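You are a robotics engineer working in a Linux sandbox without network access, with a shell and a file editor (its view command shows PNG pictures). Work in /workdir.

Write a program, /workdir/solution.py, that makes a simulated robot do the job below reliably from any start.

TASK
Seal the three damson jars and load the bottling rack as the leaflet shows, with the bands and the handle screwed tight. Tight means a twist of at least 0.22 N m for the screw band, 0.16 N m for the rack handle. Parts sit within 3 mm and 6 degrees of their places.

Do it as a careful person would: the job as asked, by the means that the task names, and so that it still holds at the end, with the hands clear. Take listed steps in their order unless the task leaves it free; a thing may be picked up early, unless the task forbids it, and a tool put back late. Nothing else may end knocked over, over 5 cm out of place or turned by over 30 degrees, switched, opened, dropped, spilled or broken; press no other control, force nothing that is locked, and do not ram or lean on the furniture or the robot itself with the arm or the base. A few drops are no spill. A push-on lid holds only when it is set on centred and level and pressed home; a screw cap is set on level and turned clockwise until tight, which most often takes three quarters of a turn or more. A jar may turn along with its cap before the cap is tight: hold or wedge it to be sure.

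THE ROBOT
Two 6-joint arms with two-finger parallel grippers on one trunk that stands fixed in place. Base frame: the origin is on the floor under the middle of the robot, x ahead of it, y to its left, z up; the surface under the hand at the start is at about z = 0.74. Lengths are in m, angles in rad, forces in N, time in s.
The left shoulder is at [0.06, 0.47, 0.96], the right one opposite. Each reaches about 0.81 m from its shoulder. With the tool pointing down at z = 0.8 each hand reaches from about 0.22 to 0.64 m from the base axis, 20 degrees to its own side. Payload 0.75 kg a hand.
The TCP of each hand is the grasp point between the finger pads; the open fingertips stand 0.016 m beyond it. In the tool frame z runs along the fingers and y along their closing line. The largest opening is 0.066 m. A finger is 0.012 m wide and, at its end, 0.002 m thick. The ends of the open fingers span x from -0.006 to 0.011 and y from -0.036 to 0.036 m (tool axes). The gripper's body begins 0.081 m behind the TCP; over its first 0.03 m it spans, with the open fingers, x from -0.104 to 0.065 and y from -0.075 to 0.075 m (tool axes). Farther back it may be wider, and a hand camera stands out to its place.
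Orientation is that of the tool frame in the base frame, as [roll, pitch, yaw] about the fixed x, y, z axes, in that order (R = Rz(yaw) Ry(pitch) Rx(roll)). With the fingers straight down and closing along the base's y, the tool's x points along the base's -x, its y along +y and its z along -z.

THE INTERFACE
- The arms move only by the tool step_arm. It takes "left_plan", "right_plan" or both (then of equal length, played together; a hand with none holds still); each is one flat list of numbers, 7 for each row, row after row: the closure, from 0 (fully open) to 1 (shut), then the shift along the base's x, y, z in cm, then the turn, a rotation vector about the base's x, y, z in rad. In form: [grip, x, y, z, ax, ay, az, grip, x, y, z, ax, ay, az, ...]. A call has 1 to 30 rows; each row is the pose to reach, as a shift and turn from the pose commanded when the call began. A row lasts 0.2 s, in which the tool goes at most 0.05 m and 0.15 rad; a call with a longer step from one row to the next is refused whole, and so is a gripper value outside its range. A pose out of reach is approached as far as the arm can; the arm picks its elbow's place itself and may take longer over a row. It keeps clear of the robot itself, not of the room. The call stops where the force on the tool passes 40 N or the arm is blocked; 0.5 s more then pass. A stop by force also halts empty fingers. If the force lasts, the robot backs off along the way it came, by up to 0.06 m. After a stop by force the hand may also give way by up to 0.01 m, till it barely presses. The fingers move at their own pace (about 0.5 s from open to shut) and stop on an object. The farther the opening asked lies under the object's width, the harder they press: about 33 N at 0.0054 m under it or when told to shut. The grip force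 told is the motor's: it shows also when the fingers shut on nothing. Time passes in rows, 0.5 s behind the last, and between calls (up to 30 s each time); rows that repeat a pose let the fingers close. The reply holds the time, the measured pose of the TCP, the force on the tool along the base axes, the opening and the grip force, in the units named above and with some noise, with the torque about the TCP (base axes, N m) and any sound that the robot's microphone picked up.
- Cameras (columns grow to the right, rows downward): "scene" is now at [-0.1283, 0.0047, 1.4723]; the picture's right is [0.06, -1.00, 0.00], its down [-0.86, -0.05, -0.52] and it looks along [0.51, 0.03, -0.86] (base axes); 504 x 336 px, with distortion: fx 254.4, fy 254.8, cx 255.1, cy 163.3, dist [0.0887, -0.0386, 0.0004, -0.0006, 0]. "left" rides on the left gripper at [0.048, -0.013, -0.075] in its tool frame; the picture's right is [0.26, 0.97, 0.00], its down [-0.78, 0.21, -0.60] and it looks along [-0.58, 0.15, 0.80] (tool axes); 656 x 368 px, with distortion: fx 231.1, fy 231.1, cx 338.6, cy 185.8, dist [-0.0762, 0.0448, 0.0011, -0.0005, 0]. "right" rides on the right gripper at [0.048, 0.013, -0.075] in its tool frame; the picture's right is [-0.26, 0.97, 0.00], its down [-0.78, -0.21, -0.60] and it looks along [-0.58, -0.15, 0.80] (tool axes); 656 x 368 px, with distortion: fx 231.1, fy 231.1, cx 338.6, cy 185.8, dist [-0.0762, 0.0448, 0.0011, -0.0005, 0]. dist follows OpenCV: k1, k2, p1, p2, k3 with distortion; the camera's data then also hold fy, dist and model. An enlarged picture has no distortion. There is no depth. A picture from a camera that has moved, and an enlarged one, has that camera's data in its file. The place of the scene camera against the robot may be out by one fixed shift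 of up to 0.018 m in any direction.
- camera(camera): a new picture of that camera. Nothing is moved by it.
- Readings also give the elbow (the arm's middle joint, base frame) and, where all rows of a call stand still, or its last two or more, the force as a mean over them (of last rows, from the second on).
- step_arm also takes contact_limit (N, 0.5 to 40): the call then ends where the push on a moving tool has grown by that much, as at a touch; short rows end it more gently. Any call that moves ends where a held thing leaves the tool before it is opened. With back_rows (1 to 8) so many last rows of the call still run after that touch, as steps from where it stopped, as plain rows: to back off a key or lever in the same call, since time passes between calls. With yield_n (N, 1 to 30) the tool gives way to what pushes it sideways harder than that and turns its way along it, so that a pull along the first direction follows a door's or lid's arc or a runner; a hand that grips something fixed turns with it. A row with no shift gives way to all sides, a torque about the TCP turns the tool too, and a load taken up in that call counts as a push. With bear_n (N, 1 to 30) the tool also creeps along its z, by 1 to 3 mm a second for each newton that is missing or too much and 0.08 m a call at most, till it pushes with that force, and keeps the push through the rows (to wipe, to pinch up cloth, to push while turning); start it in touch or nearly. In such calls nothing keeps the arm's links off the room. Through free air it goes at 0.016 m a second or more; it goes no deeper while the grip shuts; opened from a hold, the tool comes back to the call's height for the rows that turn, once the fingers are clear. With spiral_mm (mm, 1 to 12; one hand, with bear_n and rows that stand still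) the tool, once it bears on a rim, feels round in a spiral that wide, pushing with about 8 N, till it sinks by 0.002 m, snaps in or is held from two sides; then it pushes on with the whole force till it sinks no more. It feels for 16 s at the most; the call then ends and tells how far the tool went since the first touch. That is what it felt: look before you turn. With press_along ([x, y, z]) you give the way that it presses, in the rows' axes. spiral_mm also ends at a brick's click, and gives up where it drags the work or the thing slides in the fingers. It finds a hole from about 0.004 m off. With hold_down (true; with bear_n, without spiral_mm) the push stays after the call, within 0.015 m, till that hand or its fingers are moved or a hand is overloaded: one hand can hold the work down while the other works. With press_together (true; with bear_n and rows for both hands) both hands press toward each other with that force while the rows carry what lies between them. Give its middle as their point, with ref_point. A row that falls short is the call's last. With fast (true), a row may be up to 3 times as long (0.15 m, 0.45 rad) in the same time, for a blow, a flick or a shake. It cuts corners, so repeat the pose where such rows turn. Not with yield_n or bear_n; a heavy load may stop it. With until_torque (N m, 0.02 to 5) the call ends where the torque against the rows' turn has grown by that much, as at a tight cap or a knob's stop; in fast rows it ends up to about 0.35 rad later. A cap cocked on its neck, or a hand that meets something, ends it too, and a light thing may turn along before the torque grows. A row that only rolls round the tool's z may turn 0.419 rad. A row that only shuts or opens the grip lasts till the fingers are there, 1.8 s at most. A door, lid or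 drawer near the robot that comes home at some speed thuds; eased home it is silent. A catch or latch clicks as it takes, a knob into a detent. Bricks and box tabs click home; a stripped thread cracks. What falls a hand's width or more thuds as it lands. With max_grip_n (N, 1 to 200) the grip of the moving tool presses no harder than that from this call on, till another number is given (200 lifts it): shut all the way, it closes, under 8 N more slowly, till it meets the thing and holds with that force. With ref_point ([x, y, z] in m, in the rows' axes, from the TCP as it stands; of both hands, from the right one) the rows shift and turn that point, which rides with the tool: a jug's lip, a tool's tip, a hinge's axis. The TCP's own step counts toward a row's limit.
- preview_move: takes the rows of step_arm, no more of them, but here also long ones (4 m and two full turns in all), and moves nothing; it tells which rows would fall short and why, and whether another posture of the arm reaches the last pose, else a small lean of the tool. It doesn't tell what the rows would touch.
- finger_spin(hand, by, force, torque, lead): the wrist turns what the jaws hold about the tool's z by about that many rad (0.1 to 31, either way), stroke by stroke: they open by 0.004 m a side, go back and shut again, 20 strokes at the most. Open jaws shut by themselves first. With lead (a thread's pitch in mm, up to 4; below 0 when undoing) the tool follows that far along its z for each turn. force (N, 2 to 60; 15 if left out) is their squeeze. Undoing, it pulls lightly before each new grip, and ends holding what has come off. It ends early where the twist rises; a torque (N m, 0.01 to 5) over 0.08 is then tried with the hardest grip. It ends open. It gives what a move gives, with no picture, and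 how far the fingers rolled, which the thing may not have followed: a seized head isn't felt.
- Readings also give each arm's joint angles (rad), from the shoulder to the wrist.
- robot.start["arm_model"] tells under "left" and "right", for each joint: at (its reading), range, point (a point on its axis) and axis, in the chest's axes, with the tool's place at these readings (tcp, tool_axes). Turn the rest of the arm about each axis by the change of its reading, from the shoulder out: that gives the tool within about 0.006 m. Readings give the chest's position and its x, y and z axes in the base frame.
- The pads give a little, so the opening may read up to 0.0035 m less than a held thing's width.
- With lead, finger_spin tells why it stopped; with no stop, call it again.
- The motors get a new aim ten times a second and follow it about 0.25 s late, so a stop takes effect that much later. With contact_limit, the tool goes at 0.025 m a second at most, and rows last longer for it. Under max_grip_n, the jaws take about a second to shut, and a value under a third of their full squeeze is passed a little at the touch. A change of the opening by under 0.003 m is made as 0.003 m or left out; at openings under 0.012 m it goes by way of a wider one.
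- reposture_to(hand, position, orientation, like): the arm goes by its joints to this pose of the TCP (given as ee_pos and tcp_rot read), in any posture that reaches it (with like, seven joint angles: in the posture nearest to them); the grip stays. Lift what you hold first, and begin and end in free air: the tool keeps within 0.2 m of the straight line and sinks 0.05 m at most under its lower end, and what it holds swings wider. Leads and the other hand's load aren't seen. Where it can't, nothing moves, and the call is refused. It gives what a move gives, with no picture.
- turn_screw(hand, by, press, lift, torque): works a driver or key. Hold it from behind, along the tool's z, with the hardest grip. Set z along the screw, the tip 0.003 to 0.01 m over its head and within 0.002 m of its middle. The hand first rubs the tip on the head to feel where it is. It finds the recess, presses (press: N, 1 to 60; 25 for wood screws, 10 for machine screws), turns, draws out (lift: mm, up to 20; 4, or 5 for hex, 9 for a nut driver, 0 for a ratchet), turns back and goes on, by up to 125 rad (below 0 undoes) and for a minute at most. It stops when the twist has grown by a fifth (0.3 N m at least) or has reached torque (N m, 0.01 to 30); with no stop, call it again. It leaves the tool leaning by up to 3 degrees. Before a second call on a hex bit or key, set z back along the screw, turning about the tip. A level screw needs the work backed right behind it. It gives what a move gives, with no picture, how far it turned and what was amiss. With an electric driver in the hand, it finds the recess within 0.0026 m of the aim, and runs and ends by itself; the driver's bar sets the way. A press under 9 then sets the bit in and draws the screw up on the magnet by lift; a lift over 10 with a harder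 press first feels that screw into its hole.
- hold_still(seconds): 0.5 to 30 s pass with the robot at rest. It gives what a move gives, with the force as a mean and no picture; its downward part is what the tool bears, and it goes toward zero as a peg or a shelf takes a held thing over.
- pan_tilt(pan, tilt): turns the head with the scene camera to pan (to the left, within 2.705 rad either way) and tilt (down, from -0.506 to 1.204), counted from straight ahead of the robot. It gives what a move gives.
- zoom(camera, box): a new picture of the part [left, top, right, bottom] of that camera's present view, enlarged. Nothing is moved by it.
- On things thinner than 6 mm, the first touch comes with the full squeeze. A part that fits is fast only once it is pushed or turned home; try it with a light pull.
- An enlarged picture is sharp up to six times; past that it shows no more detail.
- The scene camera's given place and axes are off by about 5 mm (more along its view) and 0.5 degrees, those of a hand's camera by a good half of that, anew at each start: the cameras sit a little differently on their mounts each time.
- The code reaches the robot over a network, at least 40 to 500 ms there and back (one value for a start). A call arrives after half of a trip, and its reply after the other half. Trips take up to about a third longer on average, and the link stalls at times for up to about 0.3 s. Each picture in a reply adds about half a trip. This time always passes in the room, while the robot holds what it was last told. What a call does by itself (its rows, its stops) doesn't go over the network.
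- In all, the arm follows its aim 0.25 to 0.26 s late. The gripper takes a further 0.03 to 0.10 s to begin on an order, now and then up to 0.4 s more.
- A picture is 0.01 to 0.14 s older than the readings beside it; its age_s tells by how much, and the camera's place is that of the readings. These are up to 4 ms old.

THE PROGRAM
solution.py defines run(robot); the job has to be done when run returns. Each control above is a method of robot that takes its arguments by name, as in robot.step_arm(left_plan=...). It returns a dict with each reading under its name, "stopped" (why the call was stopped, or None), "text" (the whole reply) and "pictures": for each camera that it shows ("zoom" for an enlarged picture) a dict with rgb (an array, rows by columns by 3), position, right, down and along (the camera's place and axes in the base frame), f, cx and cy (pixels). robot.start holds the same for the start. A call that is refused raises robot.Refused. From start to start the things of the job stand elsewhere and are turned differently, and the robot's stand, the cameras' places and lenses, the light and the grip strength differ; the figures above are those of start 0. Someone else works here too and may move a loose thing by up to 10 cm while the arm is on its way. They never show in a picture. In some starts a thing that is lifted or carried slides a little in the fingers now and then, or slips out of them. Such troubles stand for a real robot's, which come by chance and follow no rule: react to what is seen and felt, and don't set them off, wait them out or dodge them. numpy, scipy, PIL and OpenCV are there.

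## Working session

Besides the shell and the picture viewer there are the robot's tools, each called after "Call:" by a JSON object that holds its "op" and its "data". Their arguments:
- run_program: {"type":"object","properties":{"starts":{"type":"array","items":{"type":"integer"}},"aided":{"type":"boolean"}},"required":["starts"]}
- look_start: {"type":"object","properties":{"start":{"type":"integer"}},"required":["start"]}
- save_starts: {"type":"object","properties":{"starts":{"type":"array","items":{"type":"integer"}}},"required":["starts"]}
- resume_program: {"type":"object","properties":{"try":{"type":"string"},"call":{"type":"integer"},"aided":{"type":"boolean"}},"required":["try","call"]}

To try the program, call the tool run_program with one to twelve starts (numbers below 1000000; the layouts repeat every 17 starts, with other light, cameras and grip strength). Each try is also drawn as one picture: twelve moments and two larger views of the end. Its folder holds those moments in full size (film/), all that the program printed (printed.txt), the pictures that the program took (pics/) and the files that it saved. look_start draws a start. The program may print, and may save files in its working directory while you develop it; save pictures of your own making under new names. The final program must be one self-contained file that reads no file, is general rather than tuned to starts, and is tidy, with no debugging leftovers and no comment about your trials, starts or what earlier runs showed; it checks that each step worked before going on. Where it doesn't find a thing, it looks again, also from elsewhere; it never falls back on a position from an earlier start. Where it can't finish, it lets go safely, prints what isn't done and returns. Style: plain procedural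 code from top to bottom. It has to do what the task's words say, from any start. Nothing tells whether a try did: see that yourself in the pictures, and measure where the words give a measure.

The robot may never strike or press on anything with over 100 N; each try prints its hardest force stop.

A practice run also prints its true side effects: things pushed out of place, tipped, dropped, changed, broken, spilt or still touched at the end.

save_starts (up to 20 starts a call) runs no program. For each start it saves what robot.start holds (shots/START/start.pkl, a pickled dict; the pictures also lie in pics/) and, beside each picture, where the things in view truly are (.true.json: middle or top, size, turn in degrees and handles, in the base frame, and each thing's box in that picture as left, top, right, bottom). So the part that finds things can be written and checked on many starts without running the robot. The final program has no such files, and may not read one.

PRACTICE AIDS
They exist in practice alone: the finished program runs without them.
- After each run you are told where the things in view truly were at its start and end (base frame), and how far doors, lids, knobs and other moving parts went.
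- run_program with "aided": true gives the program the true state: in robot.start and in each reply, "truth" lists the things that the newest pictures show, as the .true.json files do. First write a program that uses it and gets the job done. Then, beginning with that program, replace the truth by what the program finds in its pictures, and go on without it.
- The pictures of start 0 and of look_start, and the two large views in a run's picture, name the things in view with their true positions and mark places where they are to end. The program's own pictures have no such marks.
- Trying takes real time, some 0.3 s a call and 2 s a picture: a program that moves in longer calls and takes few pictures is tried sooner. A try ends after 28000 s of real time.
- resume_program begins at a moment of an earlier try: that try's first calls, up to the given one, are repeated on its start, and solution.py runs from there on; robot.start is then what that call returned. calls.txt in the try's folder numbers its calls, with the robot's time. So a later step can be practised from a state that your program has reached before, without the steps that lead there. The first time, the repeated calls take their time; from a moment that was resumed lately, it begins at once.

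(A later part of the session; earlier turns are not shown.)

```bash
cd /workdir && cat src/a_core.py src/d_motion.py
```

```text
"""Seal three damson jars and load the bottling rack as the leaflet shows."""
import itertools

import cv2
import numpy as np
from scipy.optimize import least_squares
from scipy.spatial.transform import Rotation

# ---------------------------------------------------------------- geometry

TABLE = 0.74
UP = np.array([0.0, 0.0, 1.0])
EYE = np.eye(3)
DOWN = np.diag([-1.0, 1.0, -1.0])


def norm(v):
    return float(np.linalg.norm(v))


def unit(v):
    return np.asarray(v, float) / max(norm(v), 1e-12)


def cross(a, b):
    return np.array([a[1] * b[2] - a[2] * b[1], a[2] * b[0] - a[0] * b[2], a[0] * b[1] - a[1] * b[0]])


def rx(a):
    c, s = np.cos(a), np.sin(a)
    return np.array([[1, 0, 0], [0, c, -s], [0, s, c]])


def ry(a):
    c, s = np.cos(a), np.sin(a)
    return np.array([[c, 0, s], [0, 1, 0], [-s, 0, c]])


def rz(a):
    c, s = np.cos(a), np.sin(a)
    return np.array([[c, -s, 0], [s, c, 0], [0, 0, 1]])


def turn(v):
    """The rotation matrix of a rotation vector."""
    return cv2.Rodrigues(np.asarray(v, float))[0]


def turn_of(R):
    """The rotation vector of a rotation matrix."""
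    return Rotation.from_matrix(R).as_rotvec()


def angle(a, b):
    return float(np.arctan2(norm(cross(a, b)), np.dot(a, b)))


def swing(a, b):
    """The smallest rotation that takes direction a to direction b."""
    axis = cross(a, b)
    if norm(axis) < 1e-9:
        axis = cross(a, [0.6, 0.7, 0.3])
    return turn(unit(axis) * angle(a, b))


def heading(a):
    return np.array([np.cos(a), np.sin(a), 0.0])


def compose(a, b):
    """Poses are (position, rotation) pairs; this is pose b, given in frame a, in a's own frame of reference."""
    return a[0] + a[1] @ b[0], a[1] @ b[1]


def invert(a):
    return -a[1].T @ a[0], a[1].T


def shifted(a, d):
    return a[0] + d, a[1]


# ---------------------------------------------------------------- the arms' kinematics

SIDE = {"left": -1, "right": 1}
OTHER = {"left": "right", "right": "left"}
SHOULDER = {hand: np.array([0.06, -0.47 * s, 0.96]) for hand, s in SIDE.items()}
UPPER_ARM = np.array([0.05955, 0.0, 0.3])
FOREARM = 0.3
WRIST_TO_TCP = 0.1997
LINK_TO_TOOL = np.array([[0, 0, 1.0], [0, 1, 0], [-1, 0, 0]])
# Joint ranges that are used: the elbow stays bent and the wrist stays away from its straight, singular posture.
JOINT_MIN = np.array([-1.2, -1.1, 0.42, -2.9, 0.28, -2.97])
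JOINT_MAX = np.array([1.7, 1.21, 2.9, 2.9, 2.12, 2.97])
OVERRUN = np.array([0.05, 0.01, 0.02, 0.05, 0.04, 0.05])  # how far a move that is under way may pass them
MAX_OPENING = 0.066

ARM = {}


def chain(hand, q):
    """The nominal tool pose at joint angles q, with the joints' axes and a point on each."""
    s, base = SIDE[hand], SHOULDER[hand]
    waist = rz(s * q[0])
    upper = waist @ ry(q[1])
    fore = upper @ ry(q[2] - np.pi / 2)
    rolled = fore @ rx(s * q[3])
    palm = rolled @ ry(q[4]) @ rx(s * q[5])
    elbow = base + upper @ UPPER_ARM
    wrist = elbow + FOREARM * fore[:, 0]
    axes = np.array([s * UP, waist[:, 1], waist[:, 1], s * fore[:, 0], rolled[:, 1], s * palm[:, 0]])
    points = np.array([base, base, elbow, wrist, wrist, wrist])
    return wrist + WRIST_TO_TCP * palm[:, 0], palm @ LINK_TO_TOOL, axes, points


def forward(hand, q):
    return chain(hand, q)[:2]


def inverse(hand, pose):
    """Joint angles for a nominal tool pose, or None where it is out of reach."""
    s, palm = SIDE[hand], pose[1] @ LINK_TO_TOOL.T
    w = pose[0] - WRIST_TO_TCP * palm[:, 0] - SHOULDER[hand]
    out, a, d = np.hypot(w[0], w[1]), norm(UPPER_ARM), norm(w)
    if not 0.05 < d < a + FOREARM - 1e-4:
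        return None
    kink = np.arctan2(UPPER_ARM[0], UPPER_ARM[2])
    waist = np.arctan2(w[1], w[0])
    lift = np.arctan2(out, w[2]) - np.arccos((a * a + d * d - FOREARM ** 2) / (2 * a * d)) - kink
    bend = np.pi - np.arccos((a * a + FOREARM ** 2 - d * d) / (2 * a * FOREARM)) + kink
    M = (rz(waist) @ ry(lift + bend - np.pi / 2)).T @ palm
    return np.array([s * waist, lift, bend, s * np.arctan2(M[1, 0], -M[2, 0]),
                     np.arccos(np.clip(M[0, 0], -1, 1)), s * np.arctan2(M[0, 1], M[0, 2])])


def gravity_levers(q):
    """How hard the arm's weight pulls on each joint, as a lever arm in m."""
    pitch = q[1] + q[2] - np.pi / 2
    upper = UPPER_ARM[0] * np.cos(q[1]) + UPPER_ARM[2] * np.sin(q[1])
    palm = 0.03 * (np.cos(pitch) * np.cos(q[4]) - np.sin(pitch) * np.cos(q[3]) * np.sin(q[4]))
    fore = 0.52 * FOREARM * np.cos(pitch) + palm
    twist = -0.03 * np.cos(pitch) * np.sin(q[3]) * np.sin(q[4])
    nod = 0.03 * (np.cos(pitch) * np.cos(q[3]) * np.cos(q[4]) - np.sin(pitch) * np.sin(q[4]))
    return np.array([0.0, 0.83 * upper + fore, fore, twist, nod, 0.0])


# An arm's errors: joint zeros (6), bending under its weight (6), base shift and turn (6), camera shift and turn (6).
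ERROR_SPREAD = np.array([0.02, 0.02, 0.02, 0.03, 0.03, 0.04, 1e-6, 0.03, 0.06, 0.1, 0.1, 1e-6,
                         0.008, 0.008, 0.008, 0.01, 0.01, 0.01, 0.004, 0.004, 0.004, 0.008, 0.008, 0.008])


def camera_pose(hand, q, errors=None):
    """Where a hand's camera truly is when its arm reads q."""
    e = ARM[hand]["errors"] if errors is None else errors
    p, R = forward(hand, q + e[:6] + e[6:12] * gravity_levers(q))
    B = turn(e[15:18])
    flange = SHOULDER[hand] + e[12:15] + B @ (p - SHOULDER[hand]), B @ R
    mount = ARM[hand]["mount"]
    return compose(flange, (mount[0] + e[18:21], turn(e[21:24]) @ mount[1]))


def tool_pose(hand, q=None):
    """Where the fingers truly are when the arm reads q (by default: now)."""
    return compose(camera_pose(hand, ARM[hand]["q"] if q is None else q), ARM[hand]["fingers"])


def joints_for(hand, pose, margin=0.0):
    """The readings at which the fingers truly have this pose, or None where the arm cannot take it."""
    e, mount = ARM[hand]["errors"], ARM[hand]["mount"]
    camera = compose(pose, invert(ARM[hand]["fingers"]))
    p, R = compose(camera, invert((mount[0] + e[18:21], turn(e[21:24]) @ mount[1])))
    B = turn(-e[15:18])
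    q = inverse(hand, (SHOULDER[hand] + B @ (p - SHOULDER[hand] - e[12:15]), B @ R))
    if q is None:
        return None
    q = q - e[:6]
    q = q - e[6:12] * gravity_levers(q)
    q[5] = (q[5] + np.pi) % (2 * np.pi) - np.pi
    return q if (q > JOINT_MIN + margin).all() and (q < JOINT_MAX - margin).all() else None




# ---------------------------------------------------------------- moving the arms

WORLD = {"parts": [], "boxes": {}, "mishaps": [], "wrenched": set(), "strictness": 1.0, "grazing": 0.0}
# The joints are springs with friction: N m per rad, and the sag and half dead band in rad (per m of gravity lever).
STIFFNESS = np.array([43.0, 265.0, 227.0, 10.6, 37.1, 10.4])
SAG = np.array([0.0, 0.076, 0.04, 0.45, 0.45, 0.0])
DEAD_BAND = np.array([0.002, 0.008, 0.0065, 0.003, 0.0045, 0.003])
BAND_PER_SAG = np.array([0.0, 0.53, 0.4, 0.0, 0.0, 0.0])
SHOULDER_LAG = 0.075  # further behind its command than this, the shoulder has no torque left to lift the arm
EASY_LOAD, HARD_LOAD = 0.032, 0.035  # the shoulder's sag at which it lifts with ease, and at which it may not lift at all
JOINT_SCATTER = np.array([0.0013, 0.0018, 0.0027, 0.0025, 0.0025, 0.0022])
FAR_OFF = np.array([0.025] * 3 + [0.12] * 3)  # m and rad by which a free tool never misses its goal
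NO_PUSH = np.zeros(6)


def read_pose(reply, hand):
    return np.array(reply[hand + "_ee_pos"]), Rotation.from_euler("xyz", reply[hand + "_tcp_rot"]).as_matrix()


def take_readings(reply):
    """Note the jaws' openings and the joint angles; these come in coarse steps, so the tool's pose refines them."""
    for hand, arm in ARM.items():
        if hand + "_ee_pos" in reply:
            rough, weights = np.delete(reply[hand + "_joint angles"], 2), np.array([6, 6, 6, 0.6, 0.6, 0.6])
            (p, R), (p0, R0) = read_pose(reply, hand), forward(hand, rough)
            J, miss = weights[:, None] * jacobian(hand, rough), weights * np.r_[p - p0, turn_of(R @ R0.T)]
            arm["q"] = rough + np.linalg.solve(J.T @ J + np.eye(6), J.T @ miss)
            arm["width"] = reply[hand + "_gripper_width"]


def order(name, **arguments):
    try:
        reply = getattr(WORLD["robot"], name)(**arguments)
    except WORLD["robot"].Refused as refusal:
        raise RuntimeError(f"{name} was refused: {refusal}") from None
    take_readings(reply)
    return reply


def press(force):
    """The push (force and torque) of a tool that presses down with this force."""
    return np.r_[-force * UP, 0, 0, 0]


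def jacobian(hand, q, point=(0.0, 0.0, 0.0)):
    """How a point of the tool shifts, and the tool turns, with each joint."""
    p, R, axes, points = chain(hand, q)
    return np.vstack([np.cross(axes, p + R @ point - points).T, axes.T])


def aim_for(hand, q, way, push=NO_PUSH):
    """The command that leaves the readings at q, each joint coming its way (1, -1, 0), while the tool exerts push."""
    arm = ARM[hand]
    sag = SAG * gravity_levers(q) - jacobian(hand, q).T @ (push + np.r_[0, 0, arm["weight"], 0, 0, 0]) / STIFFNESS
    return q - sag - arm["sag"] + way * (DEAD_BAND + BAND_PER_SAG * np.abs(sag) + arm["band"])


def shoulder_load(hand, q, weight):
    """How far (rad) the shoulder sags under the arm and a weight (N) in the hand."""
    return SAG[1] * gravity_levers(q)[1] + weight * norm((forward(hand, q)[0] - SHOULDER[hand])[:2]) / STIFFNESS[1]


def send(hand, aims, **options):
    """Command joint angles one after the other, a row each; steps too long for a row are divided."""
    arm, poses, last = ARM[hand], [], ARM[hand]["aim"]
    for aim in aims:
        a, b = forward(hand, last), forward(hand, aim)
        n = int(max(norm(b[0] - a[0]) / 0.042, norm(turn_of(b[1] @ a[1].T)) / 0.135)) + 1
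        poses += [last + (aim - last) * (i + 1) / n for i in range(n)]
        last = aim
    while poses:
        start, plan = forward(hand, arm["aim"]), []
        for aim in poses[:30]:
            p, R = forward(hand, aim)
            plan += [arm["closure"], *(100 * (p - start[0])), *turn_of(R @ start[1].T)]
        reply = order("step_arm", **{hand + "_plan": [float(x) for x in plan]}, **options)
        arm["aim"], poses = poses[:30][-1], poses[30:]
        trouble = reply["stopped"] or any("out of reach" in key for key in reply)
        if trouble:
            arm["aim"], arm["lost"] = aim_for(hand, arm["q"], 0), True
            raise RuntimeError(f"the {hand} arm was stopped: {reply['stopped'] or 'out of reach'}")
    return reply


def recover_command(hand):
    """After a stop the arm's command is not known; give it an absolute one where it stands."""
    arm = ARM[hand]
    aim = aim_for(hand, np.clip(arm["q"], JOINT_MIN, JOINT_MAX), 0)
    p, R = forward(hand, aim)
    order("reposture_to", hand=hand, position=p.tolist(), orientation=Rotation.from_matrix(R).as_euler("xyz").tolist(),
          like=np.insert(aim, 2, 0.0).tolist())
    arm["aim"], arm["lost"] = aim, False


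def drive(hand, path, push=NO_PUSH, free=True, **options):
    """Lead the readings through the joint angles of path. In free air, the miss teaches the arm's sag and friction."""
    arm = ARM[hand]
    at, way, run, aims = arm["q"].copy(), np.zeros(6), np.zeros(6), []
    for q in path:
        step = np.where(np.abs(q - at) > 0.0005, q - at, 0)
        run = np.where(step * run < 0, 0, run) + step
        way = np.sign(run)
        if not aims:
            aims.append(aim_for(hand, at, 0.8 * way, push))
        spare = SHOULDER_LAG - (at - aim_for(hand, at, -1, push))[1]
        rows = int(max(0.0, -step[1]) / max(0.006, 1.4 * spare)) + 1
        aims += [aim_for(hand, at + step * (i + 1) / rows, way, push) for i in range(rows)]
        at = at + step
    reply = send(hand, aims + [aims[-1], aim_for(hand, at, 0, push)], **options)
    if free and (np.abs(jacobian(hand, at) @ (arm["q"] - at)) > FAR_OFF).any():
        arm["lost"] = True
        raise RuntimeError(f"the {hand} arm has not got where it was sent")
    if free:
        miss = np.clip(arm["q"] - at, -0.01, 0.01) * (np.abs(run) > 0.004)
        arm["sag"] = np.clip(arm["sag"] + 0.2 * miss, -0.015, 0.015)
        arm["band"] = np.clip(arm["band"] - 0.1 * way * miss, -0.5 * DEAD_BAND, DEAD_BAND)
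    return reply


def reachable(hand, pose):
    """Joint angles for a pose; where that is just out of reach, the tool leans a little, its wrist towards the shoulder."""
    hinge = unit(cross(pose[1][:, 2], pose[0] - SHOULDER[hand]))
    for lean in (0.0, 0.012, 0.025, 0.04, 0.06, 0.09):
        q = joints_for(hand, (pose[0], turn(lean * hinge) @ pose[1]), -OVERRUN)
        if q is not None:
            return q
    raise RuntimeError(f"the {hand} arm cannot reach there")


def between(a, b, share):
    """The pose this share of the way from a to b."""
    return a[0] + share * (b[0] - a[0]), turn(share * turn_of(b[1] @ a[1].T)) @ a[1]


def line_to(hand, pose, step):
    """Joint angles along the straight way from the fingers' present pose."""
    start = tool_pose(hand)
    n = int(max(norm(pose[0] - start[0]) / step, norm(turn_of(pose[1] @ start[1].T)) / 0.1)) + 1
    path = [joints_for(hand, between(start, pose, (i + 1) / n)) for i in range(n - 1)]
    return [q for q in path if q is not None] + [reachable(hand, pose)]


def glide(hand, pose, step=0.012, **options):
    return drive(hand, line_to(hand, pose, step), **options)


def settle(hand, pose, point, slack, tries=6, up=UP):
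    """Bring a point of the tool to within slack (m along x, y and up, and rad) of its place in pose.

    Every joint that moves adds its own scatter, so each try moves those that give it the best chance.
    """
    goal, scale = pose[0] + pose[1] @ point, np.diag(1 / np.r_[slack, slack[3], 3 * slack[3]])
    scale[:2, 2] = -up[:2] / slack[:2]
    for attempt in range(tries + 1):
        q, now = ARM[hand]["q"], tool_pose(hand)
        miss = scale @ np.r_[goal - now[0] - now[1] @ point, turn_of(pose[1] @ now[1].T)]
        if norm(miss) < 1 + 0.7 * attempt / tries or attempt == tries:
            return norm(miss)
        J, choices = scale @ jacobian(hand, q, point), []
        for pick in range(1, 64):
            used = np.array([pick >> j & 1 for j in range(6)], bool)
            step = np.zeros(6)
            step[used] = np.linalg.solve(J[:, used].T @ J[:, used] + 100 * np.eye(used.sum()), J[:, used].T @ miss)
            rest, spread = miss - J @ step, (J * used * JOINT_SCATTER ** 2) @ J.T + 0.3 * np.eye(6)
            choices.append((rest @ np.linalg.solve(spread, rest) + np.linalg.slogdet(spread)[1], step))
        drive(hand, [q + min(choices, key=lambda choice: choice[0])[1]])


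def set_jaws(hand, width, force=200):
    """Open the jaws to a width, or with width 0 shut them with no more than this force; gives the opening."""
    ARM[hand]["closure"] = float(np.clip(1 - width / MAX_OPENING, 0, 1))
    send(hand, [ARM[hand]["aim"]] * (3 if width else 5), max_grip_n=force)
    return ARM[hand]["width"]


def start_arms(robot):
    WORLD["robot"] = robot
    for hand in SIDE:
        lens = read_view(robot.start["pictures"][hand])
        mount = compose(invert(read_pose(robot.start, hand)), lens["pose"])
        ARM[hand] = {"lens": lens, "mount": mount, "fingers": invert(mount), "errors": np.zeros(24), "closure": 0.0,
                     "sag": np.zeros(6), "band": np.zeros(6), "weight": 0.0, "lost": True, "held": None}
    take_readings(robot.start)
    for hand in SIDE:
        recover_command(hand)
```

```bash
cd /workdir && cat src/e_space.py src/h_plan.py
```

```text
# ---------------------------------------------------------------- free space

PAD = 0.0023  # the middle of the fingertips lies this far along the tool's x
TIP = 0.016
DECK = (np.array([-0.1, 0.0, 0.7]), EYE), np.array([0.272, 0.8, 0.135])
WALL = (np.array([0.4, -0.82, 1.0]), EYE), np.array([1.0, 0.2, 1.0])
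PARK = np.array([0.0, -0.28, 1.85, 0.0, 1.57, 0.0])


def finger_section(back, width, side):
    """The corners of a finger's cross-section this far (mm) behind its tip, in the tool's frame."""
    return [(x / 1e3, side * (width / 2 + y / 1e3), TIP - back / 1e3)
            for x in (-2.6 - 0.385 * back, 7.1 + 0.25 * back) for y in (0.1 * back, min(1.7 + 0.5 * back, 27))]


def hand_spheres(width):
    """Spheres (x, y, z, radius in the tool's frame) that cover the gripper, its camera and the wrist."""
    spheres = []
    for side in (-1, 1):
        for back in (0, 4, 9, 15, 22, 30, 39, 49, 60, 72):
            a, b, c, d = np.array(finger_section(back, width, side))
            spheres += [(*p, 0.0) for p in (a, b, c, d, (a + c) / 2, (b + d) / 2)]
    body = [(0, y, -85, 23) for y in (-56, -28, 0, 28, 56)] + [(52, y, -82, 17) for y in (-14, 14)]
    body += [(30, 0, -95, 22), (-50, 0, -110, 29), (-80, 0, -112, 31)] + [(0, 0, z, 38) for z in (-120, -160, -200)]
    return np.vstack([spheres, np.array(body) / 1e3])


def part_spheres(kind):
    """Points over a part's outside, as spheres of no size in its own frame."""
    rims = [r * heading(a) + z * UP for _, _, _, r, z0, z1, _ in SHAPE[kind]
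            for z in np.linspace(z0, z1, int((z1 - z0) / 0.015) + 2)
            for a in np.linspace(0, 2 * np.pi, 12 if r > 0.01 else 4, endpoint=False)]
    return np.column_stack([rims, np.zeros(len(rims))])


def carried(pose, spheres):
    return np.column_stack([pose[0] + spheres[:, :3] @ pose[1].T, spheres[:, 3]])


def gap_to_part(spheres, kind, pose):
    """The least distance from the spheres to a part; below zero they are in it."""
    P = (spheres[:, :3] - pose[0]) @ pose[1]
    x, y, r_in, r_out, z0, z1 = np.array([t[:6] for t in SHAPE[kind]]).T[:, :, None]
    r = np.hypot(P[:, 0] - x, P[:, 1] - y)
    dr, dz = np.maximum(r - r_out, np.where(r_in > 0.01, r_in - r, -1)), np.maximum(z0 - P[:, 2], P[:, 2] - z1)
    outside = np.hypot(np.maximum(dr, 0), np.maximum(dz, 0))
    return float((outside + np.minimum(np.maximum(dr, dz), 0) - spheres[:, 3]).min())


def gap_to_box(spheres, pose, half):
    d = np.abs((spheres[:, :3] - pose[0]) @ pose[1]) - half
    return float((np.linalg.norm(np.maximum(d, 0), axis=1) + np.minimum(d.max(1), 0) - spheres[:, 3]).min())


def gap_to_boxes(spheres, *names):
    return min([1.0] + [gap_to_box(spheres, *box) for name in names for box in WORLD["boxes"].get(name, ())])


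def gap(spheres, skip=(), enough=0.03):
    """The least distance, up to enough, from the spheres to the things on the table and the room around it."""
    low, high = spheres[:, :3].min(0) - 0.04 - enough, spheres[:, :3].max(0) + 0.04 + enough
    gaps = [gap_to_box(spheres, *DECK) - 0.01, gap_to_box(spheres, *WALL), gap_to_boxes(spheres, *WORLD["boxes"])]
    for part in WORLD["parts"]:
        p = part["pose"][0]
        if not part.get("hand") and not any(part is other for other in skip):
            if (p > low - SIZE[part["kind"]]).all() and (p < high + SIZE[part["kind"]]).all():
                gaps.append(gap_to_part(spheres, part["kind"], part["pose"]))
    return min(enough, min(gaps) + WORLD["grazing"])


def no_room(text):
    """The error for a step that finds no room; till a step works, the hands may graze things by a little more."""
    WORLD["grazing"] = min(0.006, WORLD["grazing"] + 0.002)
    return RuntimeError(text)


def headroom(spheres):
    return float((spheres[:, 2] - spheres[:, 3]).min()) - TABLE


def arm_spheres(hand, q, spheres):
    """Spheres over the forearm and all that the tool carries, at readings q."""
    elbow, wrist = chain(hand, q)[3][2:4]
    forearm = [(*(elbow + share * (wrist - elbow)), 0.04) for share in (0.0, 0.25, 0.5, 0.75)]
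    return np.vstack([carried(tool_pose(hand, q), spheres), forearm])


def tool_spheres(hand):
    """The gripper as it is, with the part it holds."""
    spheres, part = hand_spheres(ARM[hand]["width"]), ARM[hand]["held"]
    return spheres if part is None else np.vstack([spheres, carried(part["grip"], part_spheres(part["kind"]))])


def raised(hand, q, height):
    """Joint angles that lift the tool straight up, or where that is out of reach, by the shoulder."""
    pose = tool_pose(hand, q)
    higher = joints_for(hand, shifted(pose, height * UP))
    if higher is not None and np.abs(higher - q).max() < 0.8:
        return higher
    return q - np.array([0, height / max(0.25, norm((pose[0] - SHOULDER[hand])[:2])), 0, 0, 0, 0])


def by_neck(kind, grip):
    return kind == "jar" and grip["width"] < 2 * RADIUS[kind] - 0.002


def upright(hand, q):
    """Joint angles like q at which a jar that is held by its neck is upright."""
    part = ARM[hand]["held"]
    if part is None or not by_neck(part["kind"], part["hold"]):
        return q
    p, R = tool_pose(hand, q)
    level = joints_for(hand, (p, swing(R @ part["grip"][1][:, 2], UP) @ R))
    return level if level is not None and np.abs(level - q).max() < 1.0 else q


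def joint_path(hand, stations):
    """Steps of a row's length from one set of joint angles to the next."""
    path = []
    for a, b in zip(stations, stations[1:]):
        n = int(max(norm(forward(hand, b)[0] - forward(hand, a)[0]) / 0.03, np.abs(b - a).max() / 0.12)) + 1
        path += [upright(hand, a + (b - a) * (i + 1) / n) for i in range(n)]
    return path


def climb(hand, q, level):
    """Joint angles from q straight up, step by step, till the tool is at this level over the table."""
    way = [q]
    while tool_pose(hand, way[-1])[0][2] < TABLE + level and len(way) < 16:
        way.append(raised(hand, way[-1], 0.025))
    return way


def travel(hand, goal):
    """Take the arm to joint angles goal, over whatever stands in the way."""
    if ARM[hand]["lost"]:
        recover_command(hand)
    start, spheres, best = ARM[hand]["q"], tool_spheres(hand), (-np.inf, None)

    def room(q):
        around = arm_spheres(hand, q, spheres)
        return min(gap(around), headroom(around))

    ends = [(tool_pose(hand, q)[0], min(room(q), 0.02) - 0.002) for q in (start, goal)]
    for level in (0.0, 0.06, 0.1, 0.14, 0.18, 0.22, 0.26, 0.3, 0.34):
        up, down = climb(hand, start, level), climb(hand, goal, level)[::-1]
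        path = joint_path(hand, up + up[1:][-1:] + down[:-1][:1] + down)
        rooms = np.array([room(q) for q in path])
        needs = [min([0.02] + [need + 0.3 * norm((tool_pose(hand, q)[0] - p)[:2]) for p, need in ends]) for q in path]
        spare = (rooms - needs).min()
        if spare > best[0] and rooms.min() > min(ends[0][1], ends[1][1], 0.006) - 0.003:
            best = spare, path
        if spare >= 0:
            break
    if best[1] is None:
        raise no_room(f"no free way for the {hand} arm")
    drive(hand, best[1])


def park(hand):
    goal = upright(hand, PARK)
    if np.abs(ARM[hand]["q"] - goal).max() > 0.1:
        travel(hand, goal)


# ---------------------------------------------------------------- choosing grips

STROKE_STEP = np.pi / 24
STEADY_BEND = 0.62  # with its elbow straighter than this (rad), an arm jumps by millimetres
REGRIP_COST = 5.0
UPRIGHT = (0, 12, -12, 24, -24, 35, -35, 45, -45, 55)
LYING = (0, 10, 20, 30, 35, -35, 45, -45, 55, -55, 65, -65, 78, -78, 90, -90, 110, -110)
FETCHING_COST = 4  # grips that cost this much are with the very fingertips, and only fetch a part from far out
# Where a part is held: the place on it (mm beyond its axis, beside it and up), its width there (mm), how far that is
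# behind the fingertips (mm), a cost, and the angles (degrees) between the tool and the part's axis.
HOLDS = {
    "jar": [((0, 0, 79), 53, 7, 0, UPRIGHT), ((0, 0, 75), 53, -2, 4, (55,)), ((0, 0, 72), 53, -11, 8, (56,)),
            ((0, 0, 43), 60, 9, 9, (35, -35, 45, -45, 55, -55, 64))],
    "ring": [((0, 23.5, 1.2), 5, 4.4, 0, UPRIGHT), ((0, -23.5, 1.2), 5, 4.4, 0, UPRIGHT)],
    "lid": [((0, 0, 5), 52, 4.2, 0, UPRIGHT), ((-6, 0, 5), 52, 4.2, 4, (42, 45, 48)), ((-11, 0, 5), 52, 4.2, 8, (44, 46, 48))],
    "band": [((0, 0, 15), 60, 8, 0, UPRIGHT), ((-5, 0, 15), 59, 0, 4, (43, 46, 49)), ((-11, 0, 15), 58, 0, 8, (45, 47.5, 50))],
    "handle": [((0, 0, 117), 34, 7, 0, LYING), ((0, 0, 83), 16, 4, 1, (70, -70, 90, -90, 110, -110))],
    "thermometer": [((0, 0, 91.5), 42, 7, 0, LYING), ((0, 0, 66), 5.5, 5, 1, (70, -70, 90, -90, 110, -110, 128, -128, 136, -136)),
                    ((0, 0, 45), 5.5, 6, 1, (150, -150, 165, -165))],
}
# The angles between which the hand's camera sees both a part and the seat that it goes into.
SEAT_LEAN = {"jar": (-46, 36), "lid": (-46, 46), "band": (-46, 46), "handle": (-1, 21), "thermometer": (-1, 36)}
WEIGHT = {"jar": 2.7, "ring": 0.2, "lid": 0.2, "band": 0.2, "handle": 0.8, "thermometer": 0.2}


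def pad_point(up, below):
    """The middle of the finger's face where it stands this far above its lowest corner, up being a tool direction."""
    rim = np.array([finger_section(back, 0, 1)[corner] for back, corner in ((40, 0), (0, 0), (0, 2), (40, 2))])
    heights = rim @ up - (rim @ up).min() - below
    cuts = [a + (b - a) * p / (p - q) for a, b, p, q in zip(rim, rim[1:], heights, heights[1:]) if p * q < 0]
    return np.mean(cuts, axis=0) * [1, 0, 1]


def grips(kind):
    """The ways to hold a part; "pose" is the part's pose in the tool's frame."""
    found = []
    for place, width, back, cost, leans in HOLDS[kind]:
        for lean in np.radians(leans):
            R = (ry(-lean) @ DOWN).T
            pad = np.array([PAD - 0.07e-3 * back, 0, TIP - back / 1e3])
            if kind in ("ring", "lid"):
                pad = pad_point(R[:, 2], back / 1e3)
            found.append({"pose": (pad - R @ place / 1e3, R), "pad": pad, "lean": lean, "number": len(found),
                          "cost": cost + 0.15 * (lean < 0) + 2 * max(0, -lean - 0.25) * (kind in FLAT),
                          "width": width / 1e3, "opening": min(MAX_OPENING, (width + (8 if width < 20 else 16)) / 1e3)})
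    return found


def mishaps(kind, hand, grip):
    """How often this grip has been taken without the move ending well."""
    return WORLD["mishaps"].count((kind, hand, grip["number"]))


def way_out(tool):
    """The direction in which open fingers come and go."""
    return unit(UP - tool[1][:, 2])


def posture_cost(q):
    """Stretched, twisted and nearly singular postures are less exact."""
    limits = np.exp(-(np.minimum(q - JOINT_MIN, JOINT_MAX - q)) / 0.12).sum()
    return float(limits + 2 * np.exp((JOINT_MIN[2] - q[2]) / 0.3) + 0.25 * q[3] ** 2 + 0.02 * q[5] ** 2)


def tool_at(pose, grip, spin):
    return compose((pose[0], pose[1] @ rz(spin)), invert(grip["pose"]))


def stance_cost(hand, tool, spheres, skip, bound=np.inf, rise=0.02):
    """How awkward it is to have the tool there and to come and go; infinite where it cannot be done."""
    askew = 6 * tool[1][2, 1] ** 2
    q = joints_for(hand, tool, 0.02) if tool[1][2, 2] < -0.4 and askew < bound else None
    if q is None or posture_cost(q) + askew > bound:
        return np.inf
    around = arm_spheres(hand, q, spheres)
    solid = around[around[:, 3] > 0]
    room = min(gap(around, skip, 0.015), gap(solid, skip, 0.02) - 0.004, headroom(solid) - 0.004)
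    out = joints_for(hand, shifted(tool, 0.035 * way_out(tool)), 0.02)
    up = joints_for(hand, shifted(tool, rise * UP), 0.02)
    if room < 0.001 or headroom(around) < -0.004 or out is None or up is None or np.abs(up - q).max() > 1:
        return np.inf
    for share in (0.5, 1):
        room = min(room, gap(around + np.r_[0.035 * share * way_out(tool), 0], skip, 0.015))
    cost = max(posture_cost(q), posture_cost(up)) + 2.5 * np.exp(-room / 0.004) + askew
    cost += 300 * max(0.0, -headroom(around))
    return cost if room > 0.001 else np.inf


def spins(pose):
    """Turns about a part's axis that are worth trying; the first has the jaws level."""
    axis = pose[1][:, 2]
    if abs(axis[2]) > 0.985:
        return np.arange(24) * np.pi / 12
    level = pose[1].T @ cross(UP, axis)
    first = np.arctan2(level[1], level[0]) - np.pi / 2
    return [first + half + off for off in (0, 0.2, -0.2, 0.35, -0.35, 0.5, -0.5, 0.6, -0.6) for half in (0, np.pi)]


def best_stance(hand, pose, grip, skip, rise=0.02):
    """The cost and tool pose of the best way to have the jaws round a part that has this pose."""
    spheres, best = hand_spheres(grip["opening"]), (np.inf, None)
    for spin in spins(pose):
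        tool = tool_at(pose, grip, spin)
        cost = stance_cost(hand, tool, spheres, skip, best[0], rise)
        if cost < best[0]:
            best = cost, tool
    return best


def stances(kind, pose, skip, rise=0.02):
    """For each hand and grip (by its number) that can be had at this pose, the cost; a lying jar is taken by its body."""
    found = {}
    for hand in SIDE:
        if norm((pose[0] - SHOULDER[hand])[:2]) < 0.8 + HEIGHT[kind]:
            for number, grip in enumerate(grips(kind)):
                cost, tool = best_stance(hand, pose, grip, skip, rise)
                if tool is not None and not (lying(kind, pose) and by_neck(kind, grip)):
                    cost += grip["cost"] + mishaps(kind, hand, grip)
                    cost += 400 * max(0.0, shoulder_load(hand, joints_for(hand, tool), WEIGHT[kind]) - EASY_LOAD)
                    found[hand, number] = cost + 1.5 * (1 + tool[1][2, 2])
    return found


def best_stroke(hand, pose, grip, skip, bend):
    """Tool poses, a step apart, along the longest clockwise turn of a part by this grip, the elbow keeping this bend."""
    spheres, run, best = hand_spheres(grip["opening"]), [], []
    tools = [tool_at(pose, grip, -i * STROKE_STEP) for i in range(round(2 * np.pi / STROKE_STEP))]
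    free = [stance_cost(hand, tool, spheres, skip, 3.0) < np.inf and joints_for(hand, tool)[2] > bend for tool in tools]
    for tool, usable in zip(2 * tools, 2 * free):
        if not usable or run and np.abs(joints_for(hand, tool) - joints_for(hand, run[-1])).max() > 3 * STROKE_STEP:
            run = []
        run = run + [tool] if usable else []
        best = max(best, run, key=len)
    return best


# ---------------------------------------------------------------- choosing the next move

def lying_on(part):
    """The loose parts that lie over this one."""
    def covered(a, b):
        eye = a["pose"][0] + 50 * UP
        p, R = b["pose"]
        return hidden(R.T @ (eye - p), (outline(a["kind"], a["pose"], eye, 0.002)[0] - p) @ R, SHAPE[b["kind"]]).sum()

    return [other for other in loose() if other is not part and covered(part, other) > covered(other, part)]


def resting_poses(part):
    """Poses in which a part can be put down on the bare table: some for each arm and some for both."""
    kind, table = part["kind"], WORLD["table"]
    spots = [p for p in table_grid(0.02).reshape(-1, 3) if cv2.pointPolygonTest(table, p[:2].tolist(), True) > 0.02]
    room = np.array([gap(np.r_[p + 0.008 * UP, 0][None], [part], 0.1) for p in spots])
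    far = np.array([[norm((p - SHOULDER[hand])[:2]) for hand in SIDE] for p in spots])
    chosen, poses = [], []
    for awkward in 2 * [np.abs(far[:, 0] - 0.43), np.abs(far[:, 1] - 0.43), far.max(1), 2 * far.max(1)]:
        fresh = np.array([all(norm(p - other) > 0.07 for other in chosen) for p in spots])
        chosen.append(spots[np.argmax(np.minimum(room, SIZE[kind] + 0.04) - 0.2 * awkward + fresh + (room > 0.04))])
    tilts = {"handle": (0, 88.3), "thermometer": (78, 90, 180)}.get(kind, (0,))
    for spot, tilt in itertools.product(chosen, np.radians(tilts)):
        for a in np.arange(8 if np.sin(tilt) > 0.5 else 1) * np.pi / 4:
            R = rz(a) @ ry(tilt)
            pose = np.r_[(spot - 0.7 * HEIGHT[kind] * R[:, 2])[:2], resting(kind, R)], R
            spheres = carried(pose, part_spheres(kind))
            if gap(spheres, [part]) > 0.012 and cv2.pointPolygonTest(table, pose[0][:2].tolist(), True) > 0:
                poses.append(pose)
    return poses


def detour(part, starts, goals):
    """The cheapest way to a grip among goals by putting the part down once or twice.

    Gives its cost, and the first move: hand and grip number, and the pose to put it down in.
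    """
    stops = [(pose, with_full_rack(stances, part["kind"], pose, [part])) for pose in resting_poses(part)]
    held, best = {key: (cost, key, None) for key, cost in starts.items()}, (np.inf, None, None)
    for _ in range(2):
        before, held = held, {}
        for pose, here in stops:
            shared = [key for key in here if key in before]
            if shared:
                key = min(shared, key=lambda key: before[key][0] + here[key])
                cost, first, stop = before[key]
                cramped = 60 * (0.03 - gap(carried(pose, part_spheres(part["kind"])), [part]))
                for then in here:
                    total = cost + here[key] + here[then] + cramped + REGRIP_COST
                    if total < held.get(then, (np.inf,))[0]:
                        held[then] = total, first, stop or pose
        for key in set(held) & set(goals):
            if held[key][0] + goals[key] < best[0]:
                best = (held[key][0] + goals[key],) + held[key][1:]
    return best


def firm(kind, found):
    """Of the stances found, those whose grips do more than fetch the part."""
    return {key: cost for key, cost in found.items() if grips(kind)[key[1]]["cost"] < FETCHING_COST}


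def seat_stances(kind, place, part):
    """The costs of the grips that can seat a part; one that leans far lets a lid or band swing when it touches."""
    found = firm(kind, stances(kind, seat_of(kind, place), [part] + stack(place), DEPTH[kind] + 0.015))
    leans, (least, most) = [np.degrees(grip["lean"]) for grip in grips(kind)], SEAT_LEAN.get(kind, (-90, 90))
    return {key: cost * (3 if kind == "handle" else 2) + 6 * (kind in ("lid", "band") and abs(leans[key[1]]) > 40)
            for key, cost in found.items() if least < leans[key[1]] < most}


def clearing_move(part, depth=0):
    """The move (part, hand and grip, pose) that puts a part, or first what is in its way, aside."""
    starts = stances(part["kind"], part["pose"], [part])
    if lying_on(part) or not starts:
        return unblocking_move(part, depth)
    _, key, pose = detour(part, starts, {(hand, n): 0.5 * grip["cost"] + 2 * abs(abs(grip["lean"]) - 0.8) for hand in SIDE
                                         for n, grip in enumerate(grips(part["kind"]))})
    if key is None:
        raise no_room(f"the {part['kind']} cannot be put aside")
    return part, key, pose


def unblocking_move(part, depth=0):
    """The move that takes away what lies on a part or keeps the fingers from it."""
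    spheres = carried(part["pose"], part_spheres(part["kind"]))
    near = [other for other in loose() if other is not part and gap_to_part(spheres, other["kind"], other["pose"]) < 0.12]
    freeing = [some for n in (1, 2) for some in itertools.combinations(near, n)
               if not lying_on(part) and stances(part["kind"], part["pose"], [part, *some])]
    if depth > 2 or not freeing and not lying_on(part):
        raise no_room(f"the {part['kind']} cannot be reached")
    return clearing_move((lying_on(part) or freeing[0])[0], depth + 1)


def with_full_rack(function, *arguments):
    """The function's result as it would be with a jar in each cup."""
    parts = WORLD["parts"]
    WORLD["parts"] = parts + [{"kind": "jar", "pose": shifted(seat_of("jar", place), 0.006 * UP), "done": True}
                              for place in open_places("jar")]
    result = function(*arguments)
    WORLD["parts"] = parts
    return result


def in_the_way(part, kind):
    """Whether a part has to go before those of this kind are loaded: it lies on the rack, or jars would shut it in."""
    lowered = carried(shifted(part["pose"], -0.004 * UP), part_spheres(part["kind"]))
    if any(other.get("done") and gap_to_part(lowered, other["kind"], other["pose"]) < 0 for other in WORLD["parts"]):
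        return True
    arguments = part["kind"], part["pose"], [part]
    shut_in = part["kind"] != kind == "jar" and not firm(part["kind"], with_full_rack(stances, *arguments))
    return shut_in and bool(stances(*arguments))


def next_move(kind):
    """What to do next for a part of this kind: the part, the hand and grip, and a place's number or a pose to go to."""
    parts, places = loose(kind), open_places(kind)
    for other in loose():
        if in_the_way(other, kind):
            return clearing_move(other)
    if not parts:
        raise RuntimeError(f"no {kind} is found")
    starts = [{} if lying_on(part) else stances(kind, part["pose"], [part]) for part in parts]
    goals = [seat_stances(kind, place, parts[0]) for place in places]
    direct = {(i, j): min([(start[key] + goal[key], key) for key in start if key in goal] + [(4 * REGRIP_COST, ())])
              for i, start in enumerate(starts) for j, goal in enumerate(goals)}
    pairings = [list(zip(some, order_)) for some in itertools.permutations(range(len(parts)), min(len(parts), len(places)))
                for order_ in itertools.permutations(range(len(places)), len(some))]
    pairs = min(pairings, key=lambda pairs: sum(direct[pair][0] for pair in pairs))
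    i, j = max(pairs, key=lambda pair: (bool(starts[pair[0]]), min(goals[pair[1]].values(), default=0)))
    if not starts[i]:
        return unblocking_move(parts[i])
    cost, key = direct[i, j]
    if cost > 1.5 * REGRIP_COST:
        longer, first, pose = detour(parts[i], starts[i], goals[j])
        if longer < cost or not key:
            if first is None:
                raise no_room(f"no way is found to bring the {kind} to its place")
            return parts[i], first, pose
    return parts[i], key, places[j]
```

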